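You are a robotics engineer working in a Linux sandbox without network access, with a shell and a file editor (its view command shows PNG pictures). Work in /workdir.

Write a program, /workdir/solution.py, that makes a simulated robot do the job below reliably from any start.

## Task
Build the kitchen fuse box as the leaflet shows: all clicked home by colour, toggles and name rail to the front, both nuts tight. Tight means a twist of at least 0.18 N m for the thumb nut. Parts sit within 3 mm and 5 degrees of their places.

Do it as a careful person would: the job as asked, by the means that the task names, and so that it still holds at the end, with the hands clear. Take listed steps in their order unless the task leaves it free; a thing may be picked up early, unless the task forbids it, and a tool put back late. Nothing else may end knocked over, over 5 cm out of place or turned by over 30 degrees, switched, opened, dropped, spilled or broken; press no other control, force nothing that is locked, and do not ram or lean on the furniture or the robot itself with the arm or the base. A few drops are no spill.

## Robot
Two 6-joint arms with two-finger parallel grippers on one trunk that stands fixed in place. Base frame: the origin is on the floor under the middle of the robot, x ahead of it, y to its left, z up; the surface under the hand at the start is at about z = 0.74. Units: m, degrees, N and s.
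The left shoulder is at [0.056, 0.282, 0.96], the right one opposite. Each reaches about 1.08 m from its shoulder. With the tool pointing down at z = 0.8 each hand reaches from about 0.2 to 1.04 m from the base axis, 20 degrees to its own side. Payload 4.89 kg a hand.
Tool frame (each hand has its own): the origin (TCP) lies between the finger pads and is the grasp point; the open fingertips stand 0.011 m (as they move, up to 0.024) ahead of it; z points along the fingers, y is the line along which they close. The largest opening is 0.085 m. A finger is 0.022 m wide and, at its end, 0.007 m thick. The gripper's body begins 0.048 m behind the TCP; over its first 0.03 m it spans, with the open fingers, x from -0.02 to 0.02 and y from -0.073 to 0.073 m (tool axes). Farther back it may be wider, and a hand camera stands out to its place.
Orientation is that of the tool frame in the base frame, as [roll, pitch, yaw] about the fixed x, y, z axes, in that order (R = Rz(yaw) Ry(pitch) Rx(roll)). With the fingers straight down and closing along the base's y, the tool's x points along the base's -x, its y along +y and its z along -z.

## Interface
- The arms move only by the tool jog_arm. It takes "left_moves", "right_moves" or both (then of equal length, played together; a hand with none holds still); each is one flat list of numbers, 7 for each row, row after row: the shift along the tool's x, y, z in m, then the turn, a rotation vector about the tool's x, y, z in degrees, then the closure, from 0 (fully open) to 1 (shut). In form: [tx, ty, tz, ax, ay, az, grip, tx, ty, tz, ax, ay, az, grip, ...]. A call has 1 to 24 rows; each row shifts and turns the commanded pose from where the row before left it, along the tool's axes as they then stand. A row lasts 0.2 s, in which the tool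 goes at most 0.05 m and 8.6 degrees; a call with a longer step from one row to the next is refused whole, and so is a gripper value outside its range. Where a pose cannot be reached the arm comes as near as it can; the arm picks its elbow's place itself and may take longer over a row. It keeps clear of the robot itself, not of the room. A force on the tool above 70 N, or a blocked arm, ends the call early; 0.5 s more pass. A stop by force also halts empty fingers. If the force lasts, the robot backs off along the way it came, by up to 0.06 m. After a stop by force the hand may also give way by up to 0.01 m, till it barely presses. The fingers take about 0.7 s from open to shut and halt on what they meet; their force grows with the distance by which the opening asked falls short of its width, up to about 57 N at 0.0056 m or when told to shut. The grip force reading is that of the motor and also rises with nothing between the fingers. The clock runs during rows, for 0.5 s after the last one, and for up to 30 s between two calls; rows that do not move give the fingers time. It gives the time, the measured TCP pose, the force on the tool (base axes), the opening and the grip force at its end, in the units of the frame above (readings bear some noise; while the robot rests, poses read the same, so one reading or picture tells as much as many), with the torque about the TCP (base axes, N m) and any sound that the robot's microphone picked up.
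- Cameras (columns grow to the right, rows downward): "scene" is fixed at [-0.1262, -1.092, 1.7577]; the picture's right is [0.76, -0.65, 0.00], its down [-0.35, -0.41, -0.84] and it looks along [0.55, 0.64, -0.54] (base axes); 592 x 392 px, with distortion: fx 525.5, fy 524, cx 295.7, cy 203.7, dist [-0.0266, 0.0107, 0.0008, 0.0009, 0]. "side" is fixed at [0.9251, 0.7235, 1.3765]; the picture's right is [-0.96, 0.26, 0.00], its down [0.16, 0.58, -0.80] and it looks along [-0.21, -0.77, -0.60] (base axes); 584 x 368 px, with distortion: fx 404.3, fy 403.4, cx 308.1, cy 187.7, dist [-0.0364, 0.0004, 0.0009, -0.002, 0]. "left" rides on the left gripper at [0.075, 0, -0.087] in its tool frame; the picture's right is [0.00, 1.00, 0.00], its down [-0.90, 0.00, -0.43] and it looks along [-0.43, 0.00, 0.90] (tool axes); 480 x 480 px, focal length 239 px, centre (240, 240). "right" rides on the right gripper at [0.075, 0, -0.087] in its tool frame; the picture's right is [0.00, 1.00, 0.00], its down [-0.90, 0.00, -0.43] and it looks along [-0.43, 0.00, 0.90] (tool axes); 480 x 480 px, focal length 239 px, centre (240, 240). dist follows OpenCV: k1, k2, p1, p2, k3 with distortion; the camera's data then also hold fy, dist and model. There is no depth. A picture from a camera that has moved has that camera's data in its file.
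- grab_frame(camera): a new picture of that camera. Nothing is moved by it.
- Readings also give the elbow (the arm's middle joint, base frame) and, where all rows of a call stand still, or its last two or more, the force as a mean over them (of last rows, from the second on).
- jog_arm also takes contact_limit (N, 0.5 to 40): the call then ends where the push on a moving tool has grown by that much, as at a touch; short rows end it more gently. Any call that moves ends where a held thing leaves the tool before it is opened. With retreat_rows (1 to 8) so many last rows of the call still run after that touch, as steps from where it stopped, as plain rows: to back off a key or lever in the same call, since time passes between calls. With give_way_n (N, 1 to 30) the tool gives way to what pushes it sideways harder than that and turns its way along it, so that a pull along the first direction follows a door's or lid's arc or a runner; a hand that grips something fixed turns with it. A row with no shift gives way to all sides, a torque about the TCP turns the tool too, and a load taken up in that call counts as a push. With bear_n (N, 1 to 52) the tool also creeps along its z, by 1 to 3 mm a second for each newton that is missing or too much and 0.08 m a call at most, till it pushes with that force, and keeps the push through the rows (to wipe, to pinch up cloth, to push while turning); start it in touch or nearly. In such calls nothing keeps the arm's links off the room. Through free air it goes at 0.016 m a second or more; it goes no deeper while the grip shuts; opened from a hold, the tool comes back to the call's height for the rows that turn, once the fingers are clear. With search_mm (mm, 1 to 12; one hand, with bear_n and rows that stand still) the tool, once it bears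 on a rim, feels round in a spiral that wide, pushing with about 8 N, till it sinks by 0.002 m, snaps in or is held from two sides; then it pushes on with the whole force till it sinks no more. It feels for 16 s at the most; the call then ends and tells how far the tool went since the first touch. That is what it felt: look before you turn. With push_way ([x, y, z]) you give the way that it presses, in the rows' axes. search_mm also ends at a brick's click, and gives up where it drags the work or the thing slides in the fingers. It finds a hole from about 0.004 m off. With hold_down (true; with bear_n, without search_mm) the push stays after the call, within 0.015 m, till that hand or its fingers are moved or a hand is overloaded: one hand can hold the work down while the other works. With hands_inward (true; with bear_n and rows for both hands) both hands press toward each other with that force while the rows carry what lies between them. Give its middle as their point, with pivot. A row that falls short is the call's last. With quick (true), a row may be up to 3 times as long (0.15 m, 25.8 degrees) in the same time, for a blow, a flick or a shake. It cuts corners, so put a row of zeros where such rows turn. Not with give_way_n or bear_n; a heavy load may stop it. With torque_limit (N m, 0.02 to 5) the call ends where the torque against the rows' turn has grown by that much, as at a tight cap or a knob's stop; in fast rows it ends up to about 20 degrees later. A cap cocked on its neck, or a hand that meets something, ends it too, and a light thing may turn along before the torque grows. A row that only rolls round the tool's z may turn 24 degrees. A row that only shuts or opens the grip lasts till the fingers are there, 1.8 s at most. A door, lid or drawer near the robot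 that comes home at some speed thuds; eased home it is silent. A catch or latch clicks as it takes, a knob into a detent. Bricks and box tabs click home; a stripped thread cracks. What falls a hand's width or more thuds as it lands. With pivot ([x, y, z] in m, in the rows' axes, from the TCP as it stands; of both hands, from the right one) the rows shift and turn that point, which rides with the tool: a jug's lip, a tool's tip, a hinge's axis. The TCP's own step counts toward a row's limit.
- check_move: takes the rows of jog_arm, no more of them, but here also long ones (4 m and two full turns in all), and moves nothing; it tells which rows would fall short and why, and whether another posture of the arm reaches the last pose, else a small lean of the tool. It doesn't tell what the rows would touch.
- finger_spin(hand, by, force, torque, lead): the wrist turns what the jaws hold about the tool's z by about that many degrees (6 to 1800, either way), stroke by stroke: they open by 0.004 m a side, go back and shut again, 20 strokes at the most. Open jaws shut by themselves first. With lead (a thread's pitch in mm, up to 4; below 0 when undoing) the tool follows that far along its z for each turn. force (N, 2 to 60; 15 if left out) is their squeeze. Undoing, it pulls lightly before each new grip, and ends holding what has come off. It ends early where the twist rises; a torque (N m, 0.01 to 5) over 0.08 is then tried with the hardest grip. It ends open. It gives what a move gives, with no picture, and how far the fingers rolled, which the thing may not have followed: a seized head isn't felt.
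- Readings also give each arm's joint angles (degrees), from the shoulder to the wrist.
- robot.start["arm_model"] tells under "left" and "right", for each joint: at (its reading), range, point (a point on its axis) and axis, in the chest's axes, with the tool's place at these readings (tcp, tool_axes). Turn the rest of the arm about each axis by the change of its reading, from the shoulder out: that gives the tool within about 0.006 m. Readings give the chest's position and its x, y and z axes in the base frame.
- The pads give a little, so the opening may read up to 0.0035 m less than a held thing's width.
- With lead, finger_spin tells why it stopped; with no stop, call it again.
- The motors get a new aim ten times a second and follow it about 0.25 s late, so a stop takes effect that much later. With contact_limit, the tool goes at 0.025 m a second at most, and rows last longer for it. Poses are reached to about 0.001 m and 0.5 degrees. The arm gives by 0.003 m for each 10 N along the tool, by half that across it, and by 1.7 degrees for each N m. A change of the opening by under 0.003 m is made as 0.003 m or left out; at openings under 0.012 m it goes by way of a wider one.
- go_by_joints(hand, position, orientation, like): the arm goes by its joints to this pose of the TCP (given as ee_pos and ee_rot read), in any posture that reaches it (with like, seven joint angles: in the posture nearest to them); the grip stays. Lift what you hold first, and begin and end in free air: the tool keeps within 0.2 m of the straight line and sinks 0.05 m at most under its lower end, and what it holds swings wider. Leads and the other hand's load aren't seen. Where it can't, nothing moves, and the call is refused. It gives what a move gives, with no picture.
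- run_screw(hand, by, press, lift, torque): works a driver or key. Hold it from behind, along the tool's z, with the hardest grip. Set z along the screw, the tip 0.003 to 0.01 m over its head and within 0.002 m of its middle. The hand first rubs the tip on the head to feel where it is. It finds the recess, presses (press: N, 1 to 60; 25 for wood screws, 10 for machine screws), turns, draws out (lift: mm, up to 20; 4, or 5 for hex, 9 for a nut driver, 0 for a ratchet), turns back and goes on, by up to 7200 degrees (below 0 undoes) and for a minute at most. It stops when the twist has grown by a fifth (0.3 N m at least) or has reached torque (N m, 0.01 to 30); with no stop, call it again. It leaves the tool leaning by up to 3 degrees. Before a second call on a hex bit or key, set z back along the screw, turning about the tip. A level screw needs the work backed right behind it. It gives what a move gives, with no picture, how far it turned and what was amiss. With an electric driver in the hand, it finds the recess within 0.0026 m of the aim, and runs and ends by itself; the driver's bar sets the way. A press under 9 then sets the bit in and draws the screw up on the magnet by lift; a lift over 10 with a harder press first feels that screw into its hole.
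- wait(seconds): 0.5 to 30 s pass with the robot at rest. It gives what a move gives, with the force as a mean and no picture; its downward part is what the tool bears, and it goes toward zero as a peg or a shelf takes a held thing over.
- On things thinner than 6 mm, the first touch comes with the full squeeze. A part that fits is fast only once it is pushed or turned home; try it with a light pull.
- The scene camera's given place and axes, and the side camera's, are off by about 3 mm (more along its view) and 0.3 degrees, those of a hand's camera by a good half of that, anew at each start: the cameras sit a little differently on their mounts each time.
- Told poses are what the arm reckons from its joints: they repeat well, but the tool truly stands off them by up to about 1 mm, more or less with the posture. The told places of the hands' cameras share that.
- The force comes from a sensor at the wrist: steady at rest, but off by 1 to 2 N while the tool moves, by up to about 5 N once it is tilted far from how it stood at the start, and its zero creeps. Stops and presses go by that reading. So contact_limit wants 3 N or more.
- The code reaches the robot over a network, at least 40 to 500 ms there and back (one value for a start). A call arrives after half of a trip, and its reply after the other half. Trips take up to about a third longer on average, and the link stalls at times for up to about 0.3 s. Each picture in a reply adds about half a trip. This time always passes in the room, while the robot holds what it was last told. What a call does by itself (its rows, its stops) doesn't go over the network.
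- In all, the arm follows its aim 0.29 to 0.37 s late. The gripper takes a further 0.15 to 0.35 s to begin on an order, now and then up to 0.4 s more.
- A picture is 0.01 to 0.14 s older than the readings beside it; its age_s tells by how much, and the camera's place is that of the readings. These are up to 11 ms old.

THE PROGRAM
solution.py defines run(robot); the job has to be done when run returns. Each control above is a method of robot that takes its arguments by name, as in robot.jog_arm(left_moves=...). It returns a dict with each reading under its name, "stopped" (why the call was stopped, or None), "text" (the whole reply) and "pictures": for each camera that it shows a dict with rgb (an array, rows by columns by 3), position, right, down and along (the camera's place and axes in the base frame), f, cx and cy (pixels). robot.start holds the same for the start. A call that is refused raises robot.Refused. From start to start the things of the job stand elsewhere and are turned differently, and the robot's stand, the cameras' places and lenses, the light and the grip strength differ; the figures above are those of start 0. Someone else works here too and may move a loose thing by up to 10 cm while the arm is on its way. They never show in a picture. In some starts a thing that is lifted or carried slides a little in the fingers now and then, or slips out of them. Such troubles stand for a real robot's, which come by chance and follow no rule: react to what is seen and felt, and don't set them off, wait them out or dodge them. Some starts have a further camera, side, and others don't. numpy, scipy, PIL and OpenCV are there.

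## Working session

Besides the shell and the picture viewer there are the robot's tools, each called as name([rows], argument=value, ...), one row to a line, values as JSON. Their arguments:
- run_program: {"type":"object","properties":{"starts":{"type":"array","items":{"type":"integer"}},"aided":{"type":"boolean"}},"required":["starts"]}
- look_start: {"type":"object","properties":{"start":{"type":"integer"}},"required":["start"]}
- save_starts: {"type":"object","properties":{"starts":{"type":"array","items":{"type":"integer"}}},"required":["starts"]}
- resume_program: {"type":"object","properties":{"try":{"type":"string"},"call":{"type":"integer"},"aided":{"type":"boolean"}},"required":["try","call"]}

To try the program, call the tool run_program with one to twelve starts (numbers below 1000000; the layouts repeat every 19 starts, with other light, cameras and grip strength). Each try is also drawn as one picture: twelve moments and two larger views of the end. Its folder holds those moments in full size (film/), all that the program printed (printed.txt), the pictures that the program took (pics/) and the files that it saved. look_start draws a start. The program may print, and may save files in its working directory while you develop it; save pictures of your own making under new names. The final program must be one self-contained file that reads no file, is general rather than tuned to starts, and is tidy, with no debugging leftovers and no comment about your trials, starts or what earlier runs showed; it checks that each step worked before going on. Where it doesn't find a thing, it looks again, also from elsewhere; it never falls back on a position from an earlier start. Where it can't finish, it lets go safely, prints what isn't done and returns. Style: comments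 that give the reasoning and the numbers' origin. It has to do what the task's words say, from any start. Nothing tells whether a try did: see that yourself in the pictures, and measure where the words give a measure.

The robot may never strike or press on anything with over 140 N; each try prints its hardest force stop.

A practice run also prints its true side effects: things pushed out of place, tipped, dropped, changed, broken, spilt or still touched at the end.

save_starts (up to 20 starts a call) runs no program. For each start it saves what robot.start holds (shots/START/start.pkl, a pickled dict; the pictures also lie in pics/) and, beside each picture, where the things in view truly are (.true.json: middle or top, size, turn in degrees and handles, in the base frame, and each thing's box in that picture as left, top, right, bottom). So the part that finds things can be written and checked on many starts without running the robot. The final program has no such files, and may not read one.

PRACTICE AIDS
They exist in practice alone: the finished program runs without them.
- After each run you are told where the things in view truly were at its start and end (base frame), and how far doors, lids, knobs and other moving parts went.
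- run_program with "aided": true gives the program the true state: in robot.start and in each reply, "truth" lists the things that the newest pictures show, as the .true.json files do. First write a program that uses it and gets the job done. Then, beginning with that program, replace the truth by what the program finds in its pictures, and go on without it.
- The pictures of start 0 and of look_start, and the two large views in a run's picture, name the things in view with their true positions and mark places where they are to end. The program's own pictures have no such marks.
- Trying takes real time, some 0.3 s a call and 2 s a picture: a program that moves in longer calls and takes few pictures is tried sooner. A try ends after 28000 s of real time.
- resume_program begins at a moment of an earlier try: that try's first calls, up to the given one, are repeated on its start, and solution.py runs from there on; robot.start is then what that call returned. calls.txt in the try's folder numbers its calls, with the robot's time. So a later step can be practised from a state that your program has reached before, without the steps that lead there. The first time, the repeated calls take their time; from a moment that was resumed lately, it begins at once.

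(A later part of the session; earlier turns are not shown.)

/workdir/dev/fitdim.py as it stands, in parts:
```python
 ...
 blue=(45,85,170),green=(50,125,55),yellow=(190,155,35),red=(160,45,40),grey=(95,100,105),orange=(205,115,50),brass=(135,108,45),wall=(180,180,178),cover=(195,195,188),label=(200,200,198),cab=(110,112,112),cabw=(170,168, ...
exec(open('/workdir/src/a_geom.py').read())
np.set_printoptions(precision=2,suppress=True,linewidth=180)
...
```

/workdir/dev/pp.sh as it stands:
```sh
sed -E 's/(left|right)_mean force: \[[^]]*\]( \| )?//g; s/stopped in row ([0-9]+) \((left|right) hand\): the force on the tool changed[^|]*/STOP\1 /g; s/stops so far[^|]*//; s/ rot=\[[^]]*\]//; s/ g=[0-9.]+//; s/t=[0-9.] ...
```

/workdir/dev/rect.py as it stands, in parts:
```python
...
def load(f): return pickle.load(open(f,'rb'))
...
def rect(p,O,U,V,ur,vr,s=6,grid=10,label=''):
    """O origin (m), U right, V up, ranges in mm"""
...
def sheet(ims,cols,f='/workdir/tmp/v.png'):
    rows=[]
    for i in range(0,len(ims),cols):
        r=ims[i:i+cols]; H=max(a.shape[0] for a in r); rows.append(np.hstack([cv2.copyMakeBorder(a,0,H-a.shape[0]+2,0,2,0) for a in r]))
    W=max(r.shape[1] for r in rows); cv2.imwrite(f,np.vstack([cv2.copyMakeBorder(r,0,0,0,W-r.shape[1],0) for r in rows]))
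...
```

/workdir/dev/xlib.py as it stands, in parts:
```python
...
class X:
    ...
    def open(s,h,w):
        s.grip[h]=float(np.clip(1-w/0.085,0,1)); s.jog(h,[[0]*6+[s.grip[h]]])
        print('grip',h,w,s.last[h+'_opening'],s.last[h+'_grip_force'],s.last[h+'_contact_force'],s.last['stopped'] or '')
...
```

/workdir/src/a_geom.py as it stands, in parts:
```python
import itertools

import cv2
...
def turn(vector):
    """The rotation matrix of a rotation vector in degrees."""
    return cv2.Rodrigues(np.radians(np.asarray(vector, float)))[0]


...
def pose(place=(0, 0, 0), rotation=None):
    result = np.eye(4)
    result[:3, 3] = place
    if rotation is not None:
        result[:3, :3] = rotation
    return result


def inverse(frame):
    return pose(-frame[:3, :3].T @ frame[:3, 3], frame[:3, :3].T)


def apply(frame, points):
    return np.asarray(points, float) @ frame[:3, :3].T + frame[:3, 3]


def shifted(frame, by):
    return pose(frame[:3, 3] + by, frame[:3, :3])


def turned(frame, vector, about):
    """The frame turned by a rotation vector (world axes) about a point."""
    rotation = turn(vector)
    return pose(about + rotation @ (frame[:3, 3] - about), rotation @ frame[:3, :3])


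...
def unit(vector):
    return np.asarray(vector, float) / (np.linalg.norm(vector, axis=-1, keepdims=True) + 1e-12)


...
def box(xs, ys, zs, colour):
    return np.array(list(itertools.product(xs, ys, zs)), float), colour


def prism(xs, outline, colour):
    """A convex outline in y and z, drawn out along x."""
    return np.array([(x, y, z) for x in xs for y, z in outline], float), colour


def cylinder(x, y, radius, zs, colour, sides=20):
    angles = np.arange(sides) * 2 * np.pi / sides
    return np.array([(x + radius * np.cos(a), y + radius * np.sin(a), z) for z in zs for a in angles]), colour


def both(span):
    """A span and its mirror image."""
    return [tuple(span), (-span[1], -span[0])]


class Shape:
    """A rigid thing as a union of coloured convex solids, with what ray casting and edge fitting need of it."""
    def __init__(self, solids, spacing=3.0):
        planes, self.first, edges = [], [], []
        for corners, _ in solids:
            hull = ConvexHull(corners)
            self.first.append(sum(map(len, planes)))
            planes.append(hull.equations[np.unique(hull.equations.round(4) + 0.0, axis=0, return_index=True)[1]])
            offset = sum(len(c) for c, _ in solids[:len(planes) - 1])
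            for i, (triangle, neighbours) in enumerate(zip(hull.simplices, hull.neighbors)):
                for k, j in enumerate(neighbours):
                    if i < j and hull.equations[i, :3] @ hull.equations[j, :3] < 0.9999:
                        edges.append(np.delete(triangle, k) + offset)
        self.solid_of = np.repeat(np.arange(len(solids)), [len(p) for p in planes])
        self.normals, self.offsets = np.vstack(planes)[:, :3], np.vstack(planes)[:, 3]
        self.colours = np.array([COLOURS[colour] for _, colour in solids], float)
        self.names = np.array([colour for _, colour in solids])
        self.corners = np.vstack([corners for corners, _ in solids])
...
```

```bash
cd /workdir; sh dev/pp.sh runs/005_start2/printed.txt | awk '/== bus/{s=1} s' | cut -c1-150 | sed -n '15,17p;26,52p'; echo ------; sh dev/pp.sh runs/005_start3/printed.txt | grep -n "snap\|==\|stopped\|truth\|touch" | grep -v "! None" | cut -c1-130 | head -48;  grep -B3 -m1 "70 N" runs/005_start3/printed.txt | cut -c1-300; for s in 2; do ls -ltr --time-style=full-iso runs/005_start$s/*.pkl | awk '{print substr($7,1,8),$9}' | sed 's/runs.005_start2.//' | tr '\n' ' '; done; grep grab runs/005_start2/calls.txt | awk '{print $2}' | tr '\n' ' '
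```

```text
  cmd-5.0 d=(1.2,-0.8,3.2) F=[3.3, 3.5, 13.2] M=[0.14, -0.01, 0.04] w=0.0068  
   ! None heard: snap
  cmd-6.5 d=(1.7,-0.1,2.3) F=[3.8, 3.9, 16.4] M=[0.21, 0.0, 0.11] w=0.0068  heard: snap
  open d=(1.8,-0.4,2.5) F=[0.2, -0.3, 0.3] M=[0.02, 0.04, 0.0] w=0.0168  
   truth comb busbar -1.0 -40.0 73.4 -90.0 0 [0.813, 0.834]
== cover
  at d=(-0.9,0.3,0.4) F=[0.0, 0.2, 0.1] M=[-0.04, 0.01, -0.01] w=0.032  
  shut d=(-1.1,0.4,0.6) F=[0.1, -0.6, 0.3] M=[0.13, 0.14, -0.01] w=0.0159  
  lifted d=(-1.4,0.6,116.3) F=[0.1, -0.2, -2.0] M=[0.01, 0.1, -0.03] w=0.0159  
  above d=(-1.1,-0.4,31.1) F=[0.3, 0.2, -1.7] M=[-0.04, 0.13, -0.01] w=0.0159  
   truth fuse box cover -0.0 3.0 92.4 -90.0 0 [0.807, 0.88]
  touch d=(-1.9,-0.1,1.3) F=[0.1, 0.0, -1.8] M=[-0.07, 0.09, -0.01] w=0.0159 STOP9 
  cmd-1.7 d=(-1.9,-0.3,1.2) F=[-1.8, 0.4, 4.0] M=[-0.04, -0.06, 0.01] w=0.0159  
  cmd-4.7 d=(-1.9,-0.2,1.2) F=[-1.7, -0.3, 8.3] M=[-0.65, -0.18, -0.18] w=0.0159  
  cmd-7.7 d=(-1.9,-0.2,1.2) F=[-3.6, 3.3, 15.1] M=[-0.49, -0.21, -0.11] w=0.0159  
  cmd-10.7 d=(-1.8,-0.3,1.2) F=[-5.6, 3.9, 24.4] M=[0.29, 0.34, 0.06] w=0.0159  
  pull d=(-1.5,0.8,2.9) F=[0.0, 0.0, -2.1] M=[0.0, 0.11, -0.03] w=0.0159  
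  open d=(-1.7,-0.5,3.5) F=[-0.2, 0.0, -0.2] M=[-0.01, -0.01, -0.03] w=0.0224  
   truth fuse box cover -0.0 2.0 63.4 -90.0 0 [0.777, 0.85]
  shut d=(0.1,-0.2,0.4) F=[0.1, 0.1, 0.6] M=[-0.01, 0.04, -0.01] w=0.0268  
   truth thumb nut -101.0 2.0 110.4 -90.0 0 [0.854, 0.868]
   truth thumb nut -190.0 -40.0 7.4 -90.0 0 [0.751, 0.765]
  touch d=(0.3,0.1,7.8) F=[-0.8, 0.0, 0.7] M=[0.0, 0.04, -0.01] w=0.0268 STOP12 
  search d=(0.1,0.1,7.8) F=[0.5, -0.9, 0.9] M=[0.03, 0.0, -0.01] w=0.0268 stopped in row 2 (left hand): it sank and bears again, or is held from two s
   truth thumb nut -101.0 1.0 100.4 -90.0 0 [0.844, 0.858]
   truth thumb nut -190.0 -40.0 7.4 -90.0 0 [0.751, 0.765]
  spin d=(1.0,0.1,7.2) F=[0.0, -0.2, 0.1] M=[0.03, 0.01, -0.03] w=0.0408  fingers rolled: 720.0 | strokes: 6
   truth thumb nut -101.0 1.0 98.4 -90.0 0 [0.842, 0.856]
   truth thumb nut -190.0 -40.0 7.4 -90.0 0 [0.751, 0.765]
  spin d=(0.7,0.2,5.1) F=[0.0, -0.2, 0.1] M=[0.03, 0.01, -0.03] w=0.0408  fingers rolled: 720.0 | strokes: 6
------
1:== rcd
6:   truth earth leakage switch -54.0 0.0 90.4 -90.0 0 [0.804, 0.877]
7:  touch d=(0.0,0.1,2.3) F=[0.9, -0.2, -1.8] M=[0.03, 0.14, 0.03] w=0.0448 STOP5 
22:  cmd-18.7 d=(0.4,0.1,1.5) F=[-5.4, -4.3, 38.7] M=[0.23, 0.56, 0.04] w=0.0448  heard: snap
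27:   truth earth leakage switch -54.0 0.0 63.4 -90.0 0 [0.777, 0.85]
28:== brk0
33:   truth hob breaker -27.0 0.0 110.4 -90.0 0 [0.824, 0.897]
34:  touch d=(-0.1,0.3,1.3) F=[0.2, 0.8, 0.6] M=[-0.11, 0.03, 0.02] w=0.0448 STOP24 
40:  cmd-6.2 d=(0.0,0.2,0.1) F=[-1.6, -0.9, 12.6] M=[-0.06, 0.19, 0.02] w=0.0448  heard: snap
54:   truth hob breaker -27.0 1.0 63.4 -90.0 0 [0.777, 0.85]
55:== brk1
60:   truth appliance breaker -9.0 -1.0 110.4 -90.0 0 [0.824, 0.897]
61:   truth appliance breaker 190.0 80.0 36.4 -90.0 0 [0.751, 0.824]
62:  touch d=(-0.1,0.0,2.6) F=[0.6, 0.1, 1.3] M=[0.0, -0.03, 0.01] w=0.0448 STOP24 
72:  cmd-10.9 d=(0.3,0.3,1.5) F=[-2.3, -1.7, 23.8] M=[-0.07, 0.23, 0.01] w=0.0448  heard: snap
82:   truth appliance breaker -9.0 1.0 63.4 -90.0 0 [0.777, 0.85]
83:   truth appliance breaker 190.0 80.0 36.4 -90.0 0 [0.751, 0.824]
84:== brk2
89:   truth appliance breaker -9.0 1.0 63.4 -90.0 0 [0.777, 0.85]
90:   truth appliance breaker 9.0 0.0 110.4 -90.0 0 [0.824, 0.897]
91:  touch d=(-0.1,0.5,2.2) F=[0.9, -0.1, 0.3] M=[0.02, 0.05, 0.01] w=0.0448 STOP24 
97:  cmd-12.8 d=(0.7,0.5,1.0) F=[-3.8, -2.1, 25.1] M=[-0.08, 0.2, 0.04] w=0.0448  heard: snap
104:   truth appliance breaker -10.0 1.0 63.4 -90.0 0 [0.777, 0.85]
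105:   truth appliance breaker 8.0 1.0 63.4 -90.0 0 [0.777, 0.85]
106:== brk3
111:   truth socket breaker 375.0 -50.0 36.4 -90.0 0 [0.751, 0.824]
112:   truth socket breaker 27.0 1.0 110.4 -90.0 0 [0.824, 0.897]
113:  touch d=(0.2,-0.2,2.9) F=[1.2, 0.8, 0.1] M=[0.01, -0.05, 0.01] w=0.0448 STOP24 
119:  cmd-12.1 d=(0.8,0.4,1.6) F=[-1.2, -0.7, 25.2] M=[-0.03, 0.26, 0.02] w=0.0448  heard: snap
125:   truth socket breaker 375.0 -50.0 36.4 -90.0 0 [0.751, 0.824]
126:   truth socket breaker 26.0 1.0 63.4 -90.0 0 [0.777, 0.85]
127:== brk4
128:   ! stopped in row 2 (right hand): the force on the tool passed its limit at 70 N (the readings are from after the stop); the
129:  at d=(0.0,1.0,5.7) F=[-0.6, 1.7, 1.6] M=[-0.3, -0.08, -0.01] w=0.0648 stopped in row 2 (right hand): the force on the tool p
133:   truth socket breaker 47.0 -1.0 104.4 -90.0 0 [0.818, 0.892]
134:   truth socket breaker 26.0 1.0 63.4 -90.0 0 [0.777, 0.85]
135:  touch d=(0.4,-1.4,10.1) F=[2.3, -0.3, 0.4] M=[0.03, 0.0, 0.02] w=0.0448 STOP17 | STOP17 
141:  cmd-4.9 d=(1.0,1.1,6.5) F=[2.1, 4.5, 20.9] M=[-0.07, 0.16, -0.02] w=0.0448  heard: snap | 
148:   truth socket breaker 45.0 1.0 63.4 -90.0 0 [0.777, 0.85]
149:   truth socket breaker 27.0 1.0 63.4 -90.0 0 [0.777, 0.85]
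150:== brk5
155:   truth light breaker 63.0 -2.0 110.4 -90.0 0 [0.824, 0.897]
156:  touch d=(-0.8,-0.6,5.8) F=[0.4, 0.5, -1.0] M=[-0.08, 0.0, 0.01] w=0.0448 STOP23 | STOP23 
161:  cmd-6.2 d=(0.1,-0.4,1.7) F=[3.1, -0.1, 14.7] M=[-0.05, 0.32, -0.01] w=0.0448  heard: snap | 
169:   truth light breaker 63.0 0.0 63.4 -90.0 0 [0.777, 0.85]
170:== bus
175:   truth comb busbar -0.0 -42.0 86.4 -90.0 1 [0.826, 0.848]
176:  touch d=(0.5,0.1,6.6) F=[0.4, -0.1, -0.1] M=[-0.01, 0.03, -0.02] w=0.0068 STOP13 | STOP13 
   truth socket breaker 375.0 -50.0 36.4 -90.0 0 [0.751, 0.824]
   truth socket breaker 26.0 1.0 63.4 -90.0 0 [0.777, 0.85]
== brk4
   ! stopped in row 2 (right hand): the force on the tool passed its limit at 70 N (the readings are from after the stop); the commanded pose is now the measured one stops so far: 1, the hardest at 70 N | stopped in row 2 (right hand): the force on the tool passed its limit at 70 N (the readings are
16:58:28 nbar_a.pkl 17:02:55 nbar_b.pkl 17:04:00 rcd_a.pkl 17:08:36 rcd_b.pkl 17:09:33 brk0_a.pkl 17:13:01 brk0_b.pkl 17:13:55 brk1_a.pkl 17:17:36 brk1_b.pkl 17:18:28 brk2_a.pkl 17:21:41 brk2_b.pkl 17:22:40 brk3_a.pkl 17:25:20 brk3_b.pkl 17:26:09 brk4_a.pkl 17:28:26 brk4_b.pkl 17:29:09 brk5_a.pkl 17:31:42 brk5_b.pkl 17:32:46 bus_a.pkl 17:36:46 bus_b.pkl 17:37:40 cover_a.pkl 17:39:41 cover_b.pkl 17:40:25 nut_a.pkl 17:41:22 nut_b.pkl 17:46:32 nut_c0.pkl 17:51:27 nut_c1.pkl 24.8 51.7 63.4 93.1 105.5 139.0 150.8 184.3 195.2 222.0 233.0 258.6 270.5 295.3 306.9 332.5 348.3 374.9 386.1 403.6 414.9 423.2 477.8 532.2 
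```

```bash
cd /workdir
cd dev; cat > m.py <<'E'
from rect import *
import json
BOX=json.load(open('box.json')); ims=[]
for i in (2,3,4,6,9,10,11,13,16,17):
    d=load(f'/workdir/shots/{i}/start.pkl'); B=np.array([*BOX[str(i)],751+159])/1000
    ims.append(rect(d['pictures']['right'],B,[0,-1,0],[1,0,0],(360,480),(-180,0),s=2,grid=20,label=f'{i}'))
sheet(ims,5)
E
python3 m.py; grep -A1 "== brk4" ../runs/005_start3/printed.txt | cut -c1-600; ls ../runs/005_start3/film
```

```text
== brk4
   ! stopped in row 2 (right hand): the force on the tool passed its limit at 70 N (the readings are from after the stop); the commanded pose is now the measured one stops so far: 1, the hardest at 70 N | stopped in row 2 (right hand): the force on the tool passed its limit at 70 N (the readings are from after the stop); the commanded pose is now the measured one
00_0s.png
01_23s.png
02_46s.png
03_73s.png
04_94s.png
05_123s.png
06_154s.png
07_195s.png
08_252s.png
09_318s.png
10_395s.png
11_536s.png
```

View /workdir/tmp/v.png

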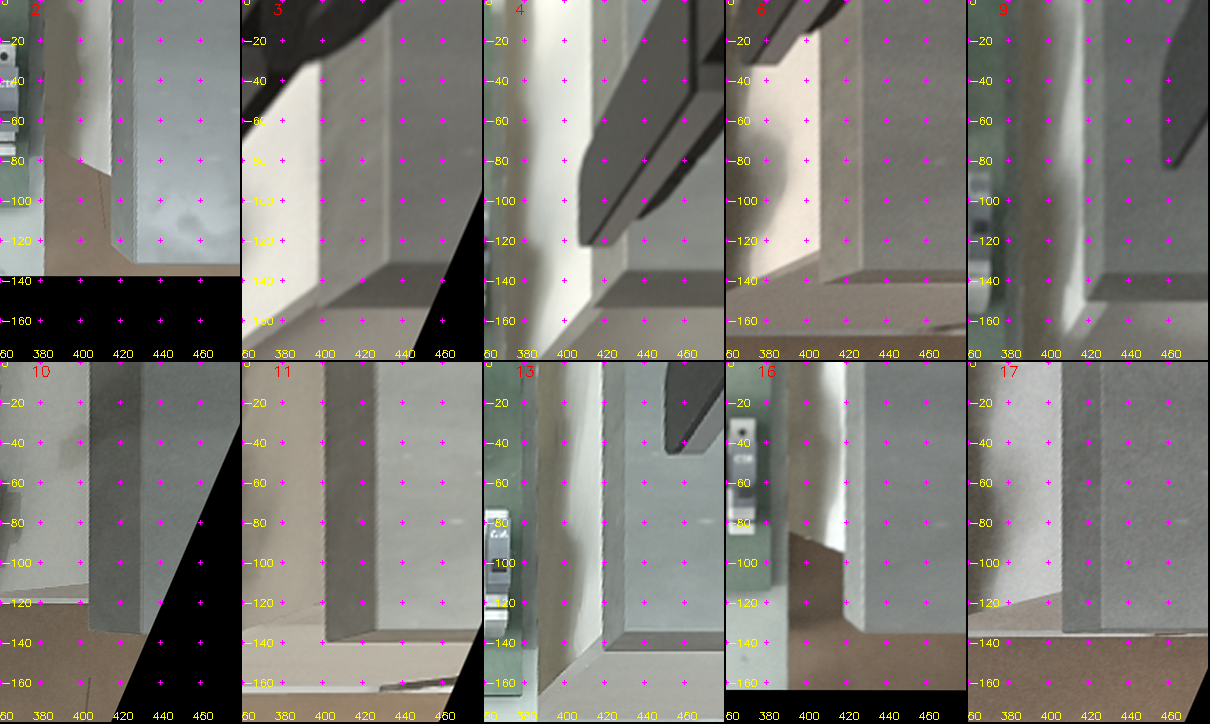

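```bash
cd /workdir; for s in 2 3; do sh dev/pp.sh runs/005_start$s/printed.txt | grep -A4 "== brk4" | grep " d=" | cut -c1-120; done; cd dev; cat > m.py <<'E'
from rect import *
from scipy.spatial.transform import Rotation as Rot
def proj2(p,P):
    d=P-p['position']; z=d@p['along']; x=d@p['right']/z; y=d@p['down']/z; k1,k2,p1,p2,_=p['dist']; r=x*x+y*y; s=1+k1*r+k2*r*r
    return np.stack([(x*s+2*p1*x*y+p2*(r+2*x*x))*p['f']+p['cx'],(y*s+p1*(r+2*y*y)+2*p2*x*y)*p['fy']+p['cy']],-1)
import rect as RR; RR.proj=proj2
c=[]
for i in range(19):
    d=load(f'/workdir/shots/{i}/start.pkl')
    for cam in('scene','side'):
        p=d['pictures'][cam]
        for h in('left','right'):
            t=np.array(d[h+'_ee_pos']); v=t+[0,0,0.08]-p['position']; dist=np.linalg.norm(v); v/=dist
            q=proj2(p,np.array([t,t+[0,0,0.16]])); H,W=p['rgb'].shape[:2]
            if q.min()>10 and q[:,0].max()<W-20 and q[:,1].max()<H: c.append((abs(v[1])/dist*p['f'],abs(v[0])/dist*p['f'],i,cam,h))
ims=[]
for k,U in((0,[-1,0,0]),(1,[0,1,0])):
    for _,_,i,cam,h in sorted(c,key=lambda a:-a[k])[:(3,2)[k]]:
        d=load(f'/workdir/shots/{i}/start.pkl'); ims.append(rect(d['pictures'][cam],np.array(d[h+'_ee_pos']),U,[0,0,1],(-80,130) if k==0 else (-90,90),(-30,230),s=1.7,grid=20,label=f'{i}{cam}{h}'))
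sheet(ims,5)
E
python3 m.py
```

```text
  at d=(-1.8,-0.8,5.2) F=[-2.0, -0.8, 9.4] M=[-0.44, -0.06, -0.01] w=0.0652  
  shut d=(-1.5,-0.8,5.3) F=[-1.6, -1.3, 12.7] M=[-0.2, -0.23, 0.05] w=0.0448  
  lifted d=(-1.7,0.0,111.3) F=[-0.2, 0.0, -1.6] M=[-0.01, -0.04, 0.0] w=0.0448  
  above d=(-0.2,-0.2,48.4) F=[-0.1, -0.2, -1.0] M=[0.0, -0.04, 0.02] w=0.0448  
  at d=(0.0,1.0,5.7) F=[-0.6, 1.7, 1.6] M=[-0.3, -0.08, -0.01] w=0.0648 stopped in row 2 (right hand): the force on the 
  shut d=(-0.2,0.8,5.8) F=[-0.6, 0.9, 0.3] M=[-0.13, -0.04, 0.01] w=0.0448  
  lifted d=(0.4,-1.5,110.3) F=[0.3, -0.1, -1.4] M=[0.0, 0.05, 0.0] w=0.0448  
```

View /workdir/tmp/v.png

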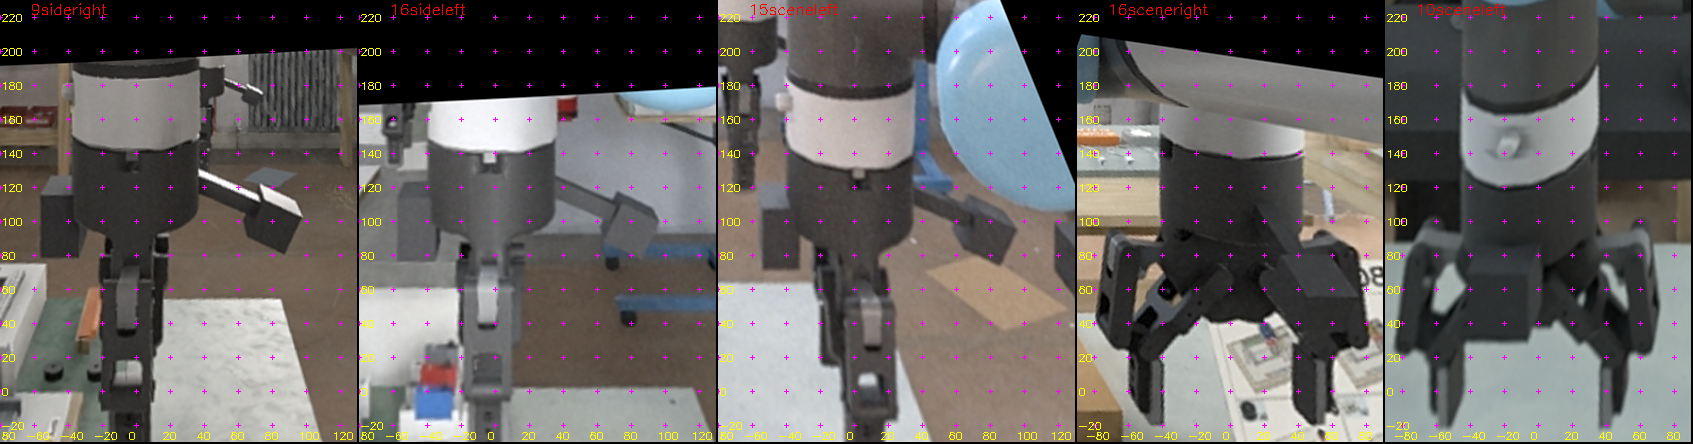

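```bash
cd /workdir
cd src; cat > b_parts.py <<'E'


# ---------------------------------------------------------------------------------------------------- the kit
# All sizes were measured by fitting these solids to close pictures taken from many sides. The box's frame has its
# origin on the mat under the middle of the base, x along the rail (to the right, seen from the front), y to the
# back and z up. Each part's frame has the same axes when the part is home, and its origin under the part's middle.

# What the cameras show for each material in middling light, on a face that looks up.
COLOURS = dict(white=(200, 202, 202), plate=(165, 169, 172), wall=(180, 182, 182), cover=(195, 196, 192),
               wood=(138, 122, 96), steel=(128, 134, 140), dark=(78, 82, 87), black=(40, 40, 42), mat=(64, 92, 76),
               table=(150, 160, 155), blue=(48, 88, 170), green=(52, 122, 56), yellow=(188, 154, 38),
               red=(160, 48, 44), grey=(96, 101, 107), orange=(205, 116, 56), brass=(128, 104, 50))
ROW = ["yellow", "blue", "blue", "grey", "grey", "red"]  # the breakers after the leakage switch, as on the leaflet
PITCH = 18  # of the breakers on the rail
PLATE = 25.5  # the top of the base's plate, on which bars, breakers and cover sit
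TABLE = -10.7  # the table's top
STUD_X, STUD_TOP, COVER_TOP = 100, 99, PLATE + 60


def base_solids():
    solids = [box((-130, 130), (-90, 90), (0, 17), "wood"), box((-117.7, 117.7), (-77.7, 77.7), (17, PLATE), "plate"),
              box((-73, 73), (-17.7, 17.7), (PLATE, 32.2), "steel")]
    print_depth = (PLATE - 1, PLATE + 0.1)
    for side, colour in ((-1, "blue"), (1, "green")):
        solids += [box((side * 73, side * 79.7), (-21.8, 21.8), (PLATE, 45.3), "dark"),
                   cylinder(side * STUD_X, 0, 8, (PLATE, 83), "plate", 12),
                   cylinder(side * STUD_X, 0, 3, (83, STUD_TOP), "steel", 8),
                   box((side * 30, side * 60), (55, 63), print_depth, colour)]
        # A bar's holder: two U-shaped walls, 3 thick and 6 high.
        solids += [box(np.add(xs, side * 45), (48.5, 69.5), (PLATE, 31.4), "wall") for xs in both((35.5, 38.5))]
        solids += [box(np.add(xs, side * 45), np.add(ys, 59), (PLATE, 31.4), "wall")
                   for xs in both((12.2, 35.5)) for ys in both((7.5, 10.5))]
    solids.append(box((-71.7, -36.7), (-71.4, -60.6), print_depth, "white"))
    for i, colour in enumerate(ROW):
        solids.append(box(np.add((-35.7, -18.7), i * PITCH), (-71.4, -60.6), print_depth, colour))
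    return solids


def device_solids(half, colour):
    """A breaker or the leakage switch: two feet, a body with the busbar's slot in front, a nose and the toggle."""
    xs = (-half, half)
    feet = [box((1 - half, half - 1), ys, (0, 6.7), "white") for ys in both((17.9, 41))]
    return feet + [box(xs, (-41, 41), (6.7, 32), "white"), box(xs, (-41, -34.7), (32, 44), "white"),
                   box(xs, (-31.3, 41), (32, 44), "white"), box(xs, (-22.5, 22.5), (44, 66), colour),
                   box((3.2 - half, half - 3.2), (-15.4, -8.6), (66, 72.5), "black")]


def cover_solids():
    """A lid with a window, two square holes and the name rail, on four walls."""
    lid = (57.5, 60)
    solids = [box((-118, 118), ys, lid, "cover") for ys in both((23.7, 78))]
    solids += [box(xs, ys, lid, "cover") for xs in both((73.3, 118)) for ys in both((4.2, 23.7))]
    solids += [box(xs, (-4.2, 4.2), lid, "cover") for xs in both((73.3, 95.8)) + both((104.2, 118))]
    solids += [box(xs, (-78, 78), (0, lid[0]), "cover") for xs in both((115.5, 118))]
    solids += [box((-115.5, 115.5), ys, (0, lid[0]), "cover") for ys in both((75.5, 78))]
    return solids + [box((-74, 74), (-48, -32), (60, 72.4), "steel"),
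                     box((-71.5, 71.5), (-45.5, -34.5), (72, 72.5), "white")]


class Kind:
    """A kind of part.

    shape: its looks. bulk: its outer form, for collisions. centre: its centre of mass, roughly.
    zones: where it can be pinched, as (axis of the pinch, low corner, high corner); the first is the zone by which
    it is put home. twins: the turns that leave it looking and working the same.
    """

    def __init__(self, name, solids, bulk, centre, zones, twins=()):
        self.name, self.centre, self.zones = name, np.array(centre, float), zones
        self.shape = Shape(solids)
        self.bulk = Shape(bulk or solids, spacing=7)
        self.twins = [np.eye(4)] + [turned(np.eye(4), vector, self.shape.middle) for vector in twins]
        self.round = name == "thumb nut"
        self.rests = self.find_rests()

    def find_rests(self):
        """The poses in which it can lie on a level top at z = 0: upright first, then the steadiest."""
        hull, rests = ConvexHull(self.bulk.corners), []
        planes = hull.equations[np.unique(hull.equations.round(4) + 0.0, axis=0, return_index=True)[1]]
        for plane in planes:
            down = plane[:3]
            axis = np.cross(down, -Z)
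            rest = pose(rotation=turn(180 * Y if down[2] > 0.999 else unit(axis) * np.degrees(np.arccos(-down[2]))))
            centre = apply(rest, self.centre)
            rest = shifted(rest, (-centre[0], -centre[1], -plane[3]))
            corners = apply(rest, self.bulk.corners)
            footing = -ConvexHull(corners[corners[:, 2] < 0.01, :2]).equations[:, 2].max()
            tipping = np.degrees(np.arctan2(footing, centre[2] - plane[3]))
            upright = down[2] < -0.999
            twin_known = any(np.allclose(apply(twin, down) - twin[:3, 3], -other[2, :3], atol=0.01)
                             for twin in self.twins for _, other in rests)
            if (tipping > 9 or upright) and not twin_known:
                rests.append((1000 if upright else tipping, rest))
        return [rest for _, rest in sorted(rests, key=lambda item: -item[0])]


def device(name, half, colour):
    xs = (-half, half)
    bulk = [box(xs, (-41, 41), (0, 44), "white"), box(xs, (-22.5, 22.5), (44, 66), colour),
            box((3.2 - half, half - 3.2), (-15.4, -8.6), (66, 72.5), "black")]
    zones = [(1, (-half, -22.5, 44), (half, 22.5, 66)), (0, (-half, -30, 8), (half, 41, 44)),
             (0, (-half, -22.5, 25), (half, 22.5, 66)), (2, (-half, 23, 0), (half, 41, 44)),
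             (2, (-half, -41, 0), (half, -23, 44))]
    return Kind(name, device_solids(half, colour), bulk, (0, 0, 30), zones)


def bar(name, colour):
    solids = [box((-34.8, 34.8), (-7, 7), (0, 17.2), colour), box((-32, 32), (-4, 4), (17.2, 21.6), "brass")]
    zones = [(1, (-35, -7, 0), (35, 7, 17)), (0, (-35, -7, 0), (35, 7, 17)), (2, (-32, -4, 0), (32, 4, 21.6))]
    return Kind(name, solids, None, (0, 0, 10.5), zones, [180 * Z])


SWITCH = device("earth leakage switch", 17.3, "white")
BREAKERS = {colour: device(colour + " breaker", 8.4, colour) for colour in dict.fromkeys(ROW)}
NEUTRAL_BAR, EARTH_BAR = bar("neutral bar", "blue"), bar("earth bar", "green")
BUSBAR = Kind("busbar", [box((-71, 71), (-13, 13), (8, 11.5), "orange"), box((-71, 71), (-13, -6), (11.5, 20.7), "orange"),
                         box((-68, 68), (8.1, 9.9), (0, 8), "brass")], None, (0, -2, 11),
              [(1, (-71, -13, 11.5), (71, -6, 20.7)), (1, (-71, -13, 8), (71, 13, 11.5)), (2, (-71, -13, 8), (71, -6, 20.7))])
COVER = Kind("cover", cover_solids(), None, (0, -2, 42), [(1, (-74, -48, 60), (74, -32, 72.5))])
NUT = Kind("thumb nut", [cylinder(0, 0, 13.5, (0, 14), "black", 24)], [cylinder(0, 0, 13.6, (0, 14), "black", 12)],
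           (0, 0, 7), [(1, (-5, -13.5, 0), (5, 13.5, 14))], [180 * Y])
BASE = Kind("base", base_solids(), None, (0, 0, 15), [])

# The leaflet's steps in their order, each with the part's place in the box's frame.
STEPS = [(NEUTRAL_BAR, (-45, 59, PLATE)), (EARTH_BAR, (45, 59, PLATE)), (SWITCH, (-54, 0, PLATE)),
         *[(BREAKERS[colour], (-27 + i * PITCH, 0, PLATE)) for i, colour in enumerate(ROW)],
         (BUSBAR, (0, -42, PLATE + 36)), (COVER, (0, 0, PLATE)),
         (NUT, (-STUD_X, 0, COVER_TOP)), (NUT, (STUD_X, 0, COVER_TOP))]

# The workplace, in the box's frame: table, wiring board with the busbar's slotted rest, and the bench to the right.
FURNITURE = [box((-410, 410), (-390, 700), (-50, TABLE), "table"), box((-399.5, 399.5), (-140, 199.5), (TABLE, 0), "mat"),
             box((-390, -240), (-83, -71.3), (0, 20.7), "wood"), box((-390, -240), (-68.7, -62), (0, 20.7), "wood")]
BENCH = [box((428, 1200), (-138, 700), (124, 160), "steel"), box((440, 1200), (-120, 700), (-700, 124), "wall"),
         box((520, 1200), (-100, 700), (160, 215), "wall")]
# The leaflet leans back by 30 degrees; this wedge holds all of the space behind the board where it may stand.
LEAFLET = [prism((-270, 270), [(214, TABLE), (372, 262), (560, 262), (560, TABLE)], "cover")]
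WORKPLACE = Shape(FURNITURE + BENCH, spacing=40)
E
cat > c_arm.py <<'E'


# ---------------------------------------------------------------------------------------------------- the arms
# Link lengths are those of robot.start["arm_model"]. The left arm is the mirror image of the right one.

SHOULDER = np.array([60.0, -420.0, 960.0])
UPPER_ARM, FOREARM, SIDE_STEP, WRIST_LINK, TOOL_LENGTH = 425.0, 392.0, 134.0, 100.0, 242.1
# Joint ranges, less a reserve; the elbow is kept off full stretch and the fifth joint off its singular ends.
JOINT_LOW, JOINT_HIGH = np.array([-100, -60, 13, -55, 20, -170]), np.array([100, 105, 155, 240, 160, 170])
OPEN = 85.0
DOWN = turn(180 * Y)  # fingers down, camera toward the robot
# The camera in the tool's frame; its axes are the picture's right, the picture's down and the way it looks.
CAMERA = pose((75, 0, -87), Rotation.from_matrix([[0, -0.9023, -0.4311], [1, 0, 0], [0, -0.4311, 0.9023]]).as_matrix())


def mirror(side):
    return np.array([1.0, 1.0 if side == "right" else -1.0, 1.0])


def dot(a, b):
    return np.einsum("...i,...i", a, b)


def joints_for(side, tools):
    """The joint angles for one or many tool poses, elbow up; NaN where the arm is too short."""
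    x, z, place = (tools[..., :3, k] * mirror(side) for k in (0, 2, 3))
    wrist = place - TOOL_LENGTH * z - SHOULDER
    with np.errstate(invalid="ignore"):
        swing = np.arctan2(wrist[..., 1], wrist[..., 0]) - np.arcsin(SIDE_STEP / np.hypot(wrist[..., 0], wrist[..., 1]))
        outward = np.stack([np.cos(swing), np.sin(swing), 0 * swing], -1)
        across = np.cross(Z, outward)
        link = unit(np.cross(z, across))
        far, high = dot(wrist - WRIST_LINK * link, outward), (wrist - WRIST_LINK * link)[..., 2]
        elbow = np.arccos((far ** 2 + high ** 2 - UPPER_ARM ** 2 - FOREARM ** 2) / (2 * UPPER_ARM * FOREARM))
        lift = np.arctan2(far, high) - np.arctan2(FOREARM * np.sin(elbow), UPPER_ARM + FOREARM * np.cos(elbow))
        nod = lift + elbow - np.arctan2(link[..., 2], dot(link, outward))
        roll = np.arctan2(dot(np.cross(x, link), z), -dot(link, x))
        return np.degrees(np.stack([swing, lift, elbow, nod, np.arccos(dot(z, across)), roll], -1))


def in_range(joints):
    return ((joints >= JOINT_LOW) & (joints <= JOINT_HIGH)).all(-1)


def posture(side, joints):
    """For joint angles: the tool's pose, and balls (centre, radius) that cover the arm's links."""
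    swing, lift, elbow, nod, lean, roll = np.radians(joints)
    outward = np.array([np.cos(swing), np.sin(swing), 0])
    across = np.array([-outward[1], outward[0], 0])
    knee = SHOULDER + UPPER_ARM * (np.sin(lift) * outward + np.cos(lift) * Z)
    first = knee + FOREARM * (np.sin(lift + elbow) * outward + np.cos(lift + elbow) * Z)
    rise = lift + elbow - nod
    link = np.cos(rise) * outward + np.sin(rise) * Z
    z = np.cos(lean) * across + np.sin(lean) * (np.sin(rise) * outward - np.cos(rise) * Z)
    x = -np.cos(roll) * link - np.sin(roll) * np.cross(z, link)
    second = first + SIDE_STEP * across + WRIST_LINK * link
    rods = [(SHOULDER + 138 * across, knee + 138 * across, 62, 7), (knee, knee + 138 * across, 62, 3),
            (knee + 7 * across, first + 7 * across, 43, 12), (first - 15 * across, first + 127 * across, 45, 6),
            (second - 115 * link, second + 10 * link, 45, 6), (second - 20 * z, second + 70 * z, 44, 5)]
    balls = np.vstack([np.c_[np.linspace(a, b, count) * mirror(side), np.full(count, r)] for a, b, r, count in rods])
    x, z = x * mirror(side), z * mirror(side)
    return pose((second + TOOL_LENGTH * z * mirror(side)) * mirror(side), np.stack([x, np.cross(z, x), z], 1)), balls


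def reach_of_tips(opening):
    """How far the fingertips stand ahead of the TCP: they swing on links 57.5 long, from 11 when open to 24."""
    return np.sqrt(57.5 ** 2 - (opening / 2 - 5.5) ** 2) - 33


def hand_solids(opening):
    """The hand in the tool's frame, as measured in pictures of it; the fingers come first."""
    tip, inner = reach_of_tips(opening), opening / 2
    fingers, links = [], []
    for s in (-1, 1):
        fingers += [box((-11, 11), (s * inner, s * (inner + 7.2)), (tip - 37.5, tip), "black"),
                    prism((-8, 8), [(s * (inner + y), tip - z) for y, z in ((7, 7), (11.5, 11), (13, 38), (7, 38))], "black")]
        knuckle, outer = np.array([inner + 7.7, tip - 47]), np.array([inner + 25.7, tip - 53.5])
        for half, rod in ((19.5, [knuckle, (13.2, -80)]), (13, [knuckle, outer, (inner + 22, -92), (30, -88)])):
            outline = [(s * (y + dy), z + dz) for y, z in rod for dy, dz in ((7.5, 3), (3, 7.5), (-3, 7.5), (-7.5, 3), (0, -7))]
            links.append(prism((-half, half), outline, "black"))
    return fingers + links + [
        box((-20, 20), (-26, 26), (-90, -48), "black"), cylinder(0, 0, 40.5, (-175, -84), "black", 12),
        box((-57, -34), (-19, 19), (-126, -84), "black"), box((-47, -38), (-7, 7), (-175, -150), "black")]


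CAMERA_BODY = [(np.array([(x, y, z) for y in (-17, 17) for x, z in ((62, -93), (88, -79), (100, -106), (74, -123))], float), "black"),
               box((36, 74), (-8, 8), (-134, -106), "black")]


@functools.lru_cache(maxsize=None)
def hand_points(opening):
    """Points all over the hand for collision tests, and for each whether it is on a finger. Opening in whole mm."""
    solids = hand_solids(opening) + CAMERA_BODY
    points = []
    for i, (corners, _) in enumerate(solids):
        spacing = 5.5 if i < 4 else 14
        rim = Shape([(corners, "black")], spacing=spacing * 0.6)
        cloud = np.vstack([corners, rim.edge_points])
        keep = np.unique(np.round(cloud / spacing), axis=0, return_index=True)[1]
        points.append(np.vstack([corners, cloud[keep[keep >= len(corners)]]]) if i < 4 else cloud[keep])
    return np.vstack(points), np.arange(sum(map(len, points))) < sum(map(len, points[:4]))


class Obstacles:
    """Convex solids in the robot's frame, for asking how near points come to any of them."""

    def __init__(self, placed):
        self.planes, low, high = [], [], []
        for shape, frame in placed:
            normals = shape.normals @ frame[:3, :3].T
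            self.planes += np.split(np.c_[normals, shape.offsets - normals @ frame[:3, 3]], shape.first[1:])
            corners = apply(frame, shape.corners)
            low.append(np.minimum.reduceat(corners, shape.first_corner))
            high.append(np.maximum.reduceat(corners, shape.first_corner))
        self.low, self.high = np.vstack(low), np.vstack(high)

    def clearance(self, points, radii=0.0, enough=25.0):
        """The least distance of points (or balls) from the solids, or enough if it is more than that."""
        reach = enough + np.reshape(radii, (-1, 1))
        near = np.flatnonzero(((self.low < (points + reach).max(0)) & (self.high > (points - reach).min(0))).all(1))
        if not len(near):
            return enough
        planes = np.vstack([self.planes[i] for i in near])
        first = np.cumsum([0] + [len(self.planes[i]) for i in near[:-1]])
        distances = np.maximum.reduceat(planes[:, :3] @ points.T + planes[:, 3:], first)
        return min(enough, (distances.min(0) - radii).min())
E
python3 - <<'E'
s=open('a_geom.py').read()
s=s.replace("import itertools\n","import functools\nimport itertools\n")
s=s.replace("""        planes, self.first, edges = [], [], []
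        for corners, _ in solids:
            hull = ConvexHull(corners)
            self.first.append(sum(map(len, planes)))
""","""        planes, self.first, edges = [], [], []
        self.first_corner = np.cumsum([0] + [len(corners) for corners, _ in solids[:-1]])
        for (corners, _), offset in zip(solids, self.first_corner):
            hull = ConvexHull(corners)
            self.first.append(sum(map(len, planes)))
""").replace("            offset = sum(len(c) for c, _ in solids[:len(planes) - 1])\n","")
open('a_geom.py','w').write(s)
E
cat > ../dev/t1.py <<'E'
import time,pickle,glob,re
t=time.time()
for f in sorted(glob.glob('/workdir/src/[a-c]_*.py')): exec(open(f).read())
print('load',time.time()-t); np.set_printoptions(precision=1,suppress=True,linewidth=170)
for k in (SWITCH,BREAKERS['red'],NEUTRAL_BAR,BUSBAR,COVER,NUT): print(k.name,len(k.shape.edge_points),len(k.shape.normals),[(-r[2,:3]).round(2).tolist() for r in k.rests])
# against logged readings with lean
def rd(p,r): return pose(np.array(p)*1000,Rotation.from_euler('xyz',r,degrees=True).as_matrix())
txt=open('/workdir/runs/003_start0/printed.txt').read()
T=pose((1123.8-203.5,-76-12,1018.6+37.6),None)
rng=np.random.default_rng(0)
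for side in('left','right'):
    for _ in range(3):
        q=rng.uniform(JOINT_LOW*0.5+10,JOINT_HIGH*0.8); T,b=posture(side,q); print(abs(joints_for(side,T)-q).max().round(6),end=' ')
d=pickle.load(open('/workdir/shots/0/start.pkl','rb'))
for side in('left','right'):
    m=d['arm_model'][side]; dq=np.array([10,20,0,-30,25,-35,50.]); T=pose(np.array(m['tcp'])*1000,np.array(m['tool_axes']).T)
    for j in range(6,-1,-1): T=turned(T,np.array(m['axis'][j])*dq[j],np.array(m['point'][j])*1000)
    T=shifted(T,(0,0,960)); print(side,joints_for(side,T),np.delete(np.array(m['at'])+dq,2))
t=time.time(); p,f=hand_points(40); print(len(p),f.sum(),time.time()-t)
ims=[]
for f,w in(('004_start2/base0',85),('005_start2/brk1_a',45),('005_start2/bus_a',7),('005_start2/nut_a',27)):
    p=pickle.load(open(f'/workdir/runs/{f}.pkl','rb')); im=(255*(p['rgb'][...,::-1]/255.)**0.6).astype(np.uint8).copy()
    for c,_ in hand_solids(w)[:9]:
        q=apply(inverse(CAMERA),c); uv=q[:,:2]/np.maximum(q[:,2:],5)*239.1+239.5
        cv2.polylines(im,[cv2.convexHull(uv.astype(np.int32))],True,(255,0,255))
    ims.append(im[200:])
cv2.imwrite('/workdir/tmp/v.png',np.vstack([np.hstack(ims[:2]),np.hstack(ims[2:])]))
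E
python3 ../dev/t1.py
```

```text
Traceback (most recent call last):
  File "/workdir/src/../dev/t1.py", line 3, in <module>
    for f in sorted(glob.glob('/workdir/src/[a-c]_*.py')): exec(open(f).read())
                                                           ~~~~^^^^^^^^^^^^^^^^
  File "<string>", line 119, in <module>
  File "<string>", line 74, in __init__
  File "<string>", line 87, in find_rests
  File "scipy/spatial/_qhull.pyx", line 2492, in scipy.spatial._qhull.ConvexHull.__init__
  File "scipy/spatial/_qhull.pyx", line 280, in scipy.spatial._qhull._Qhull.__init__
ValueError: No points given
```

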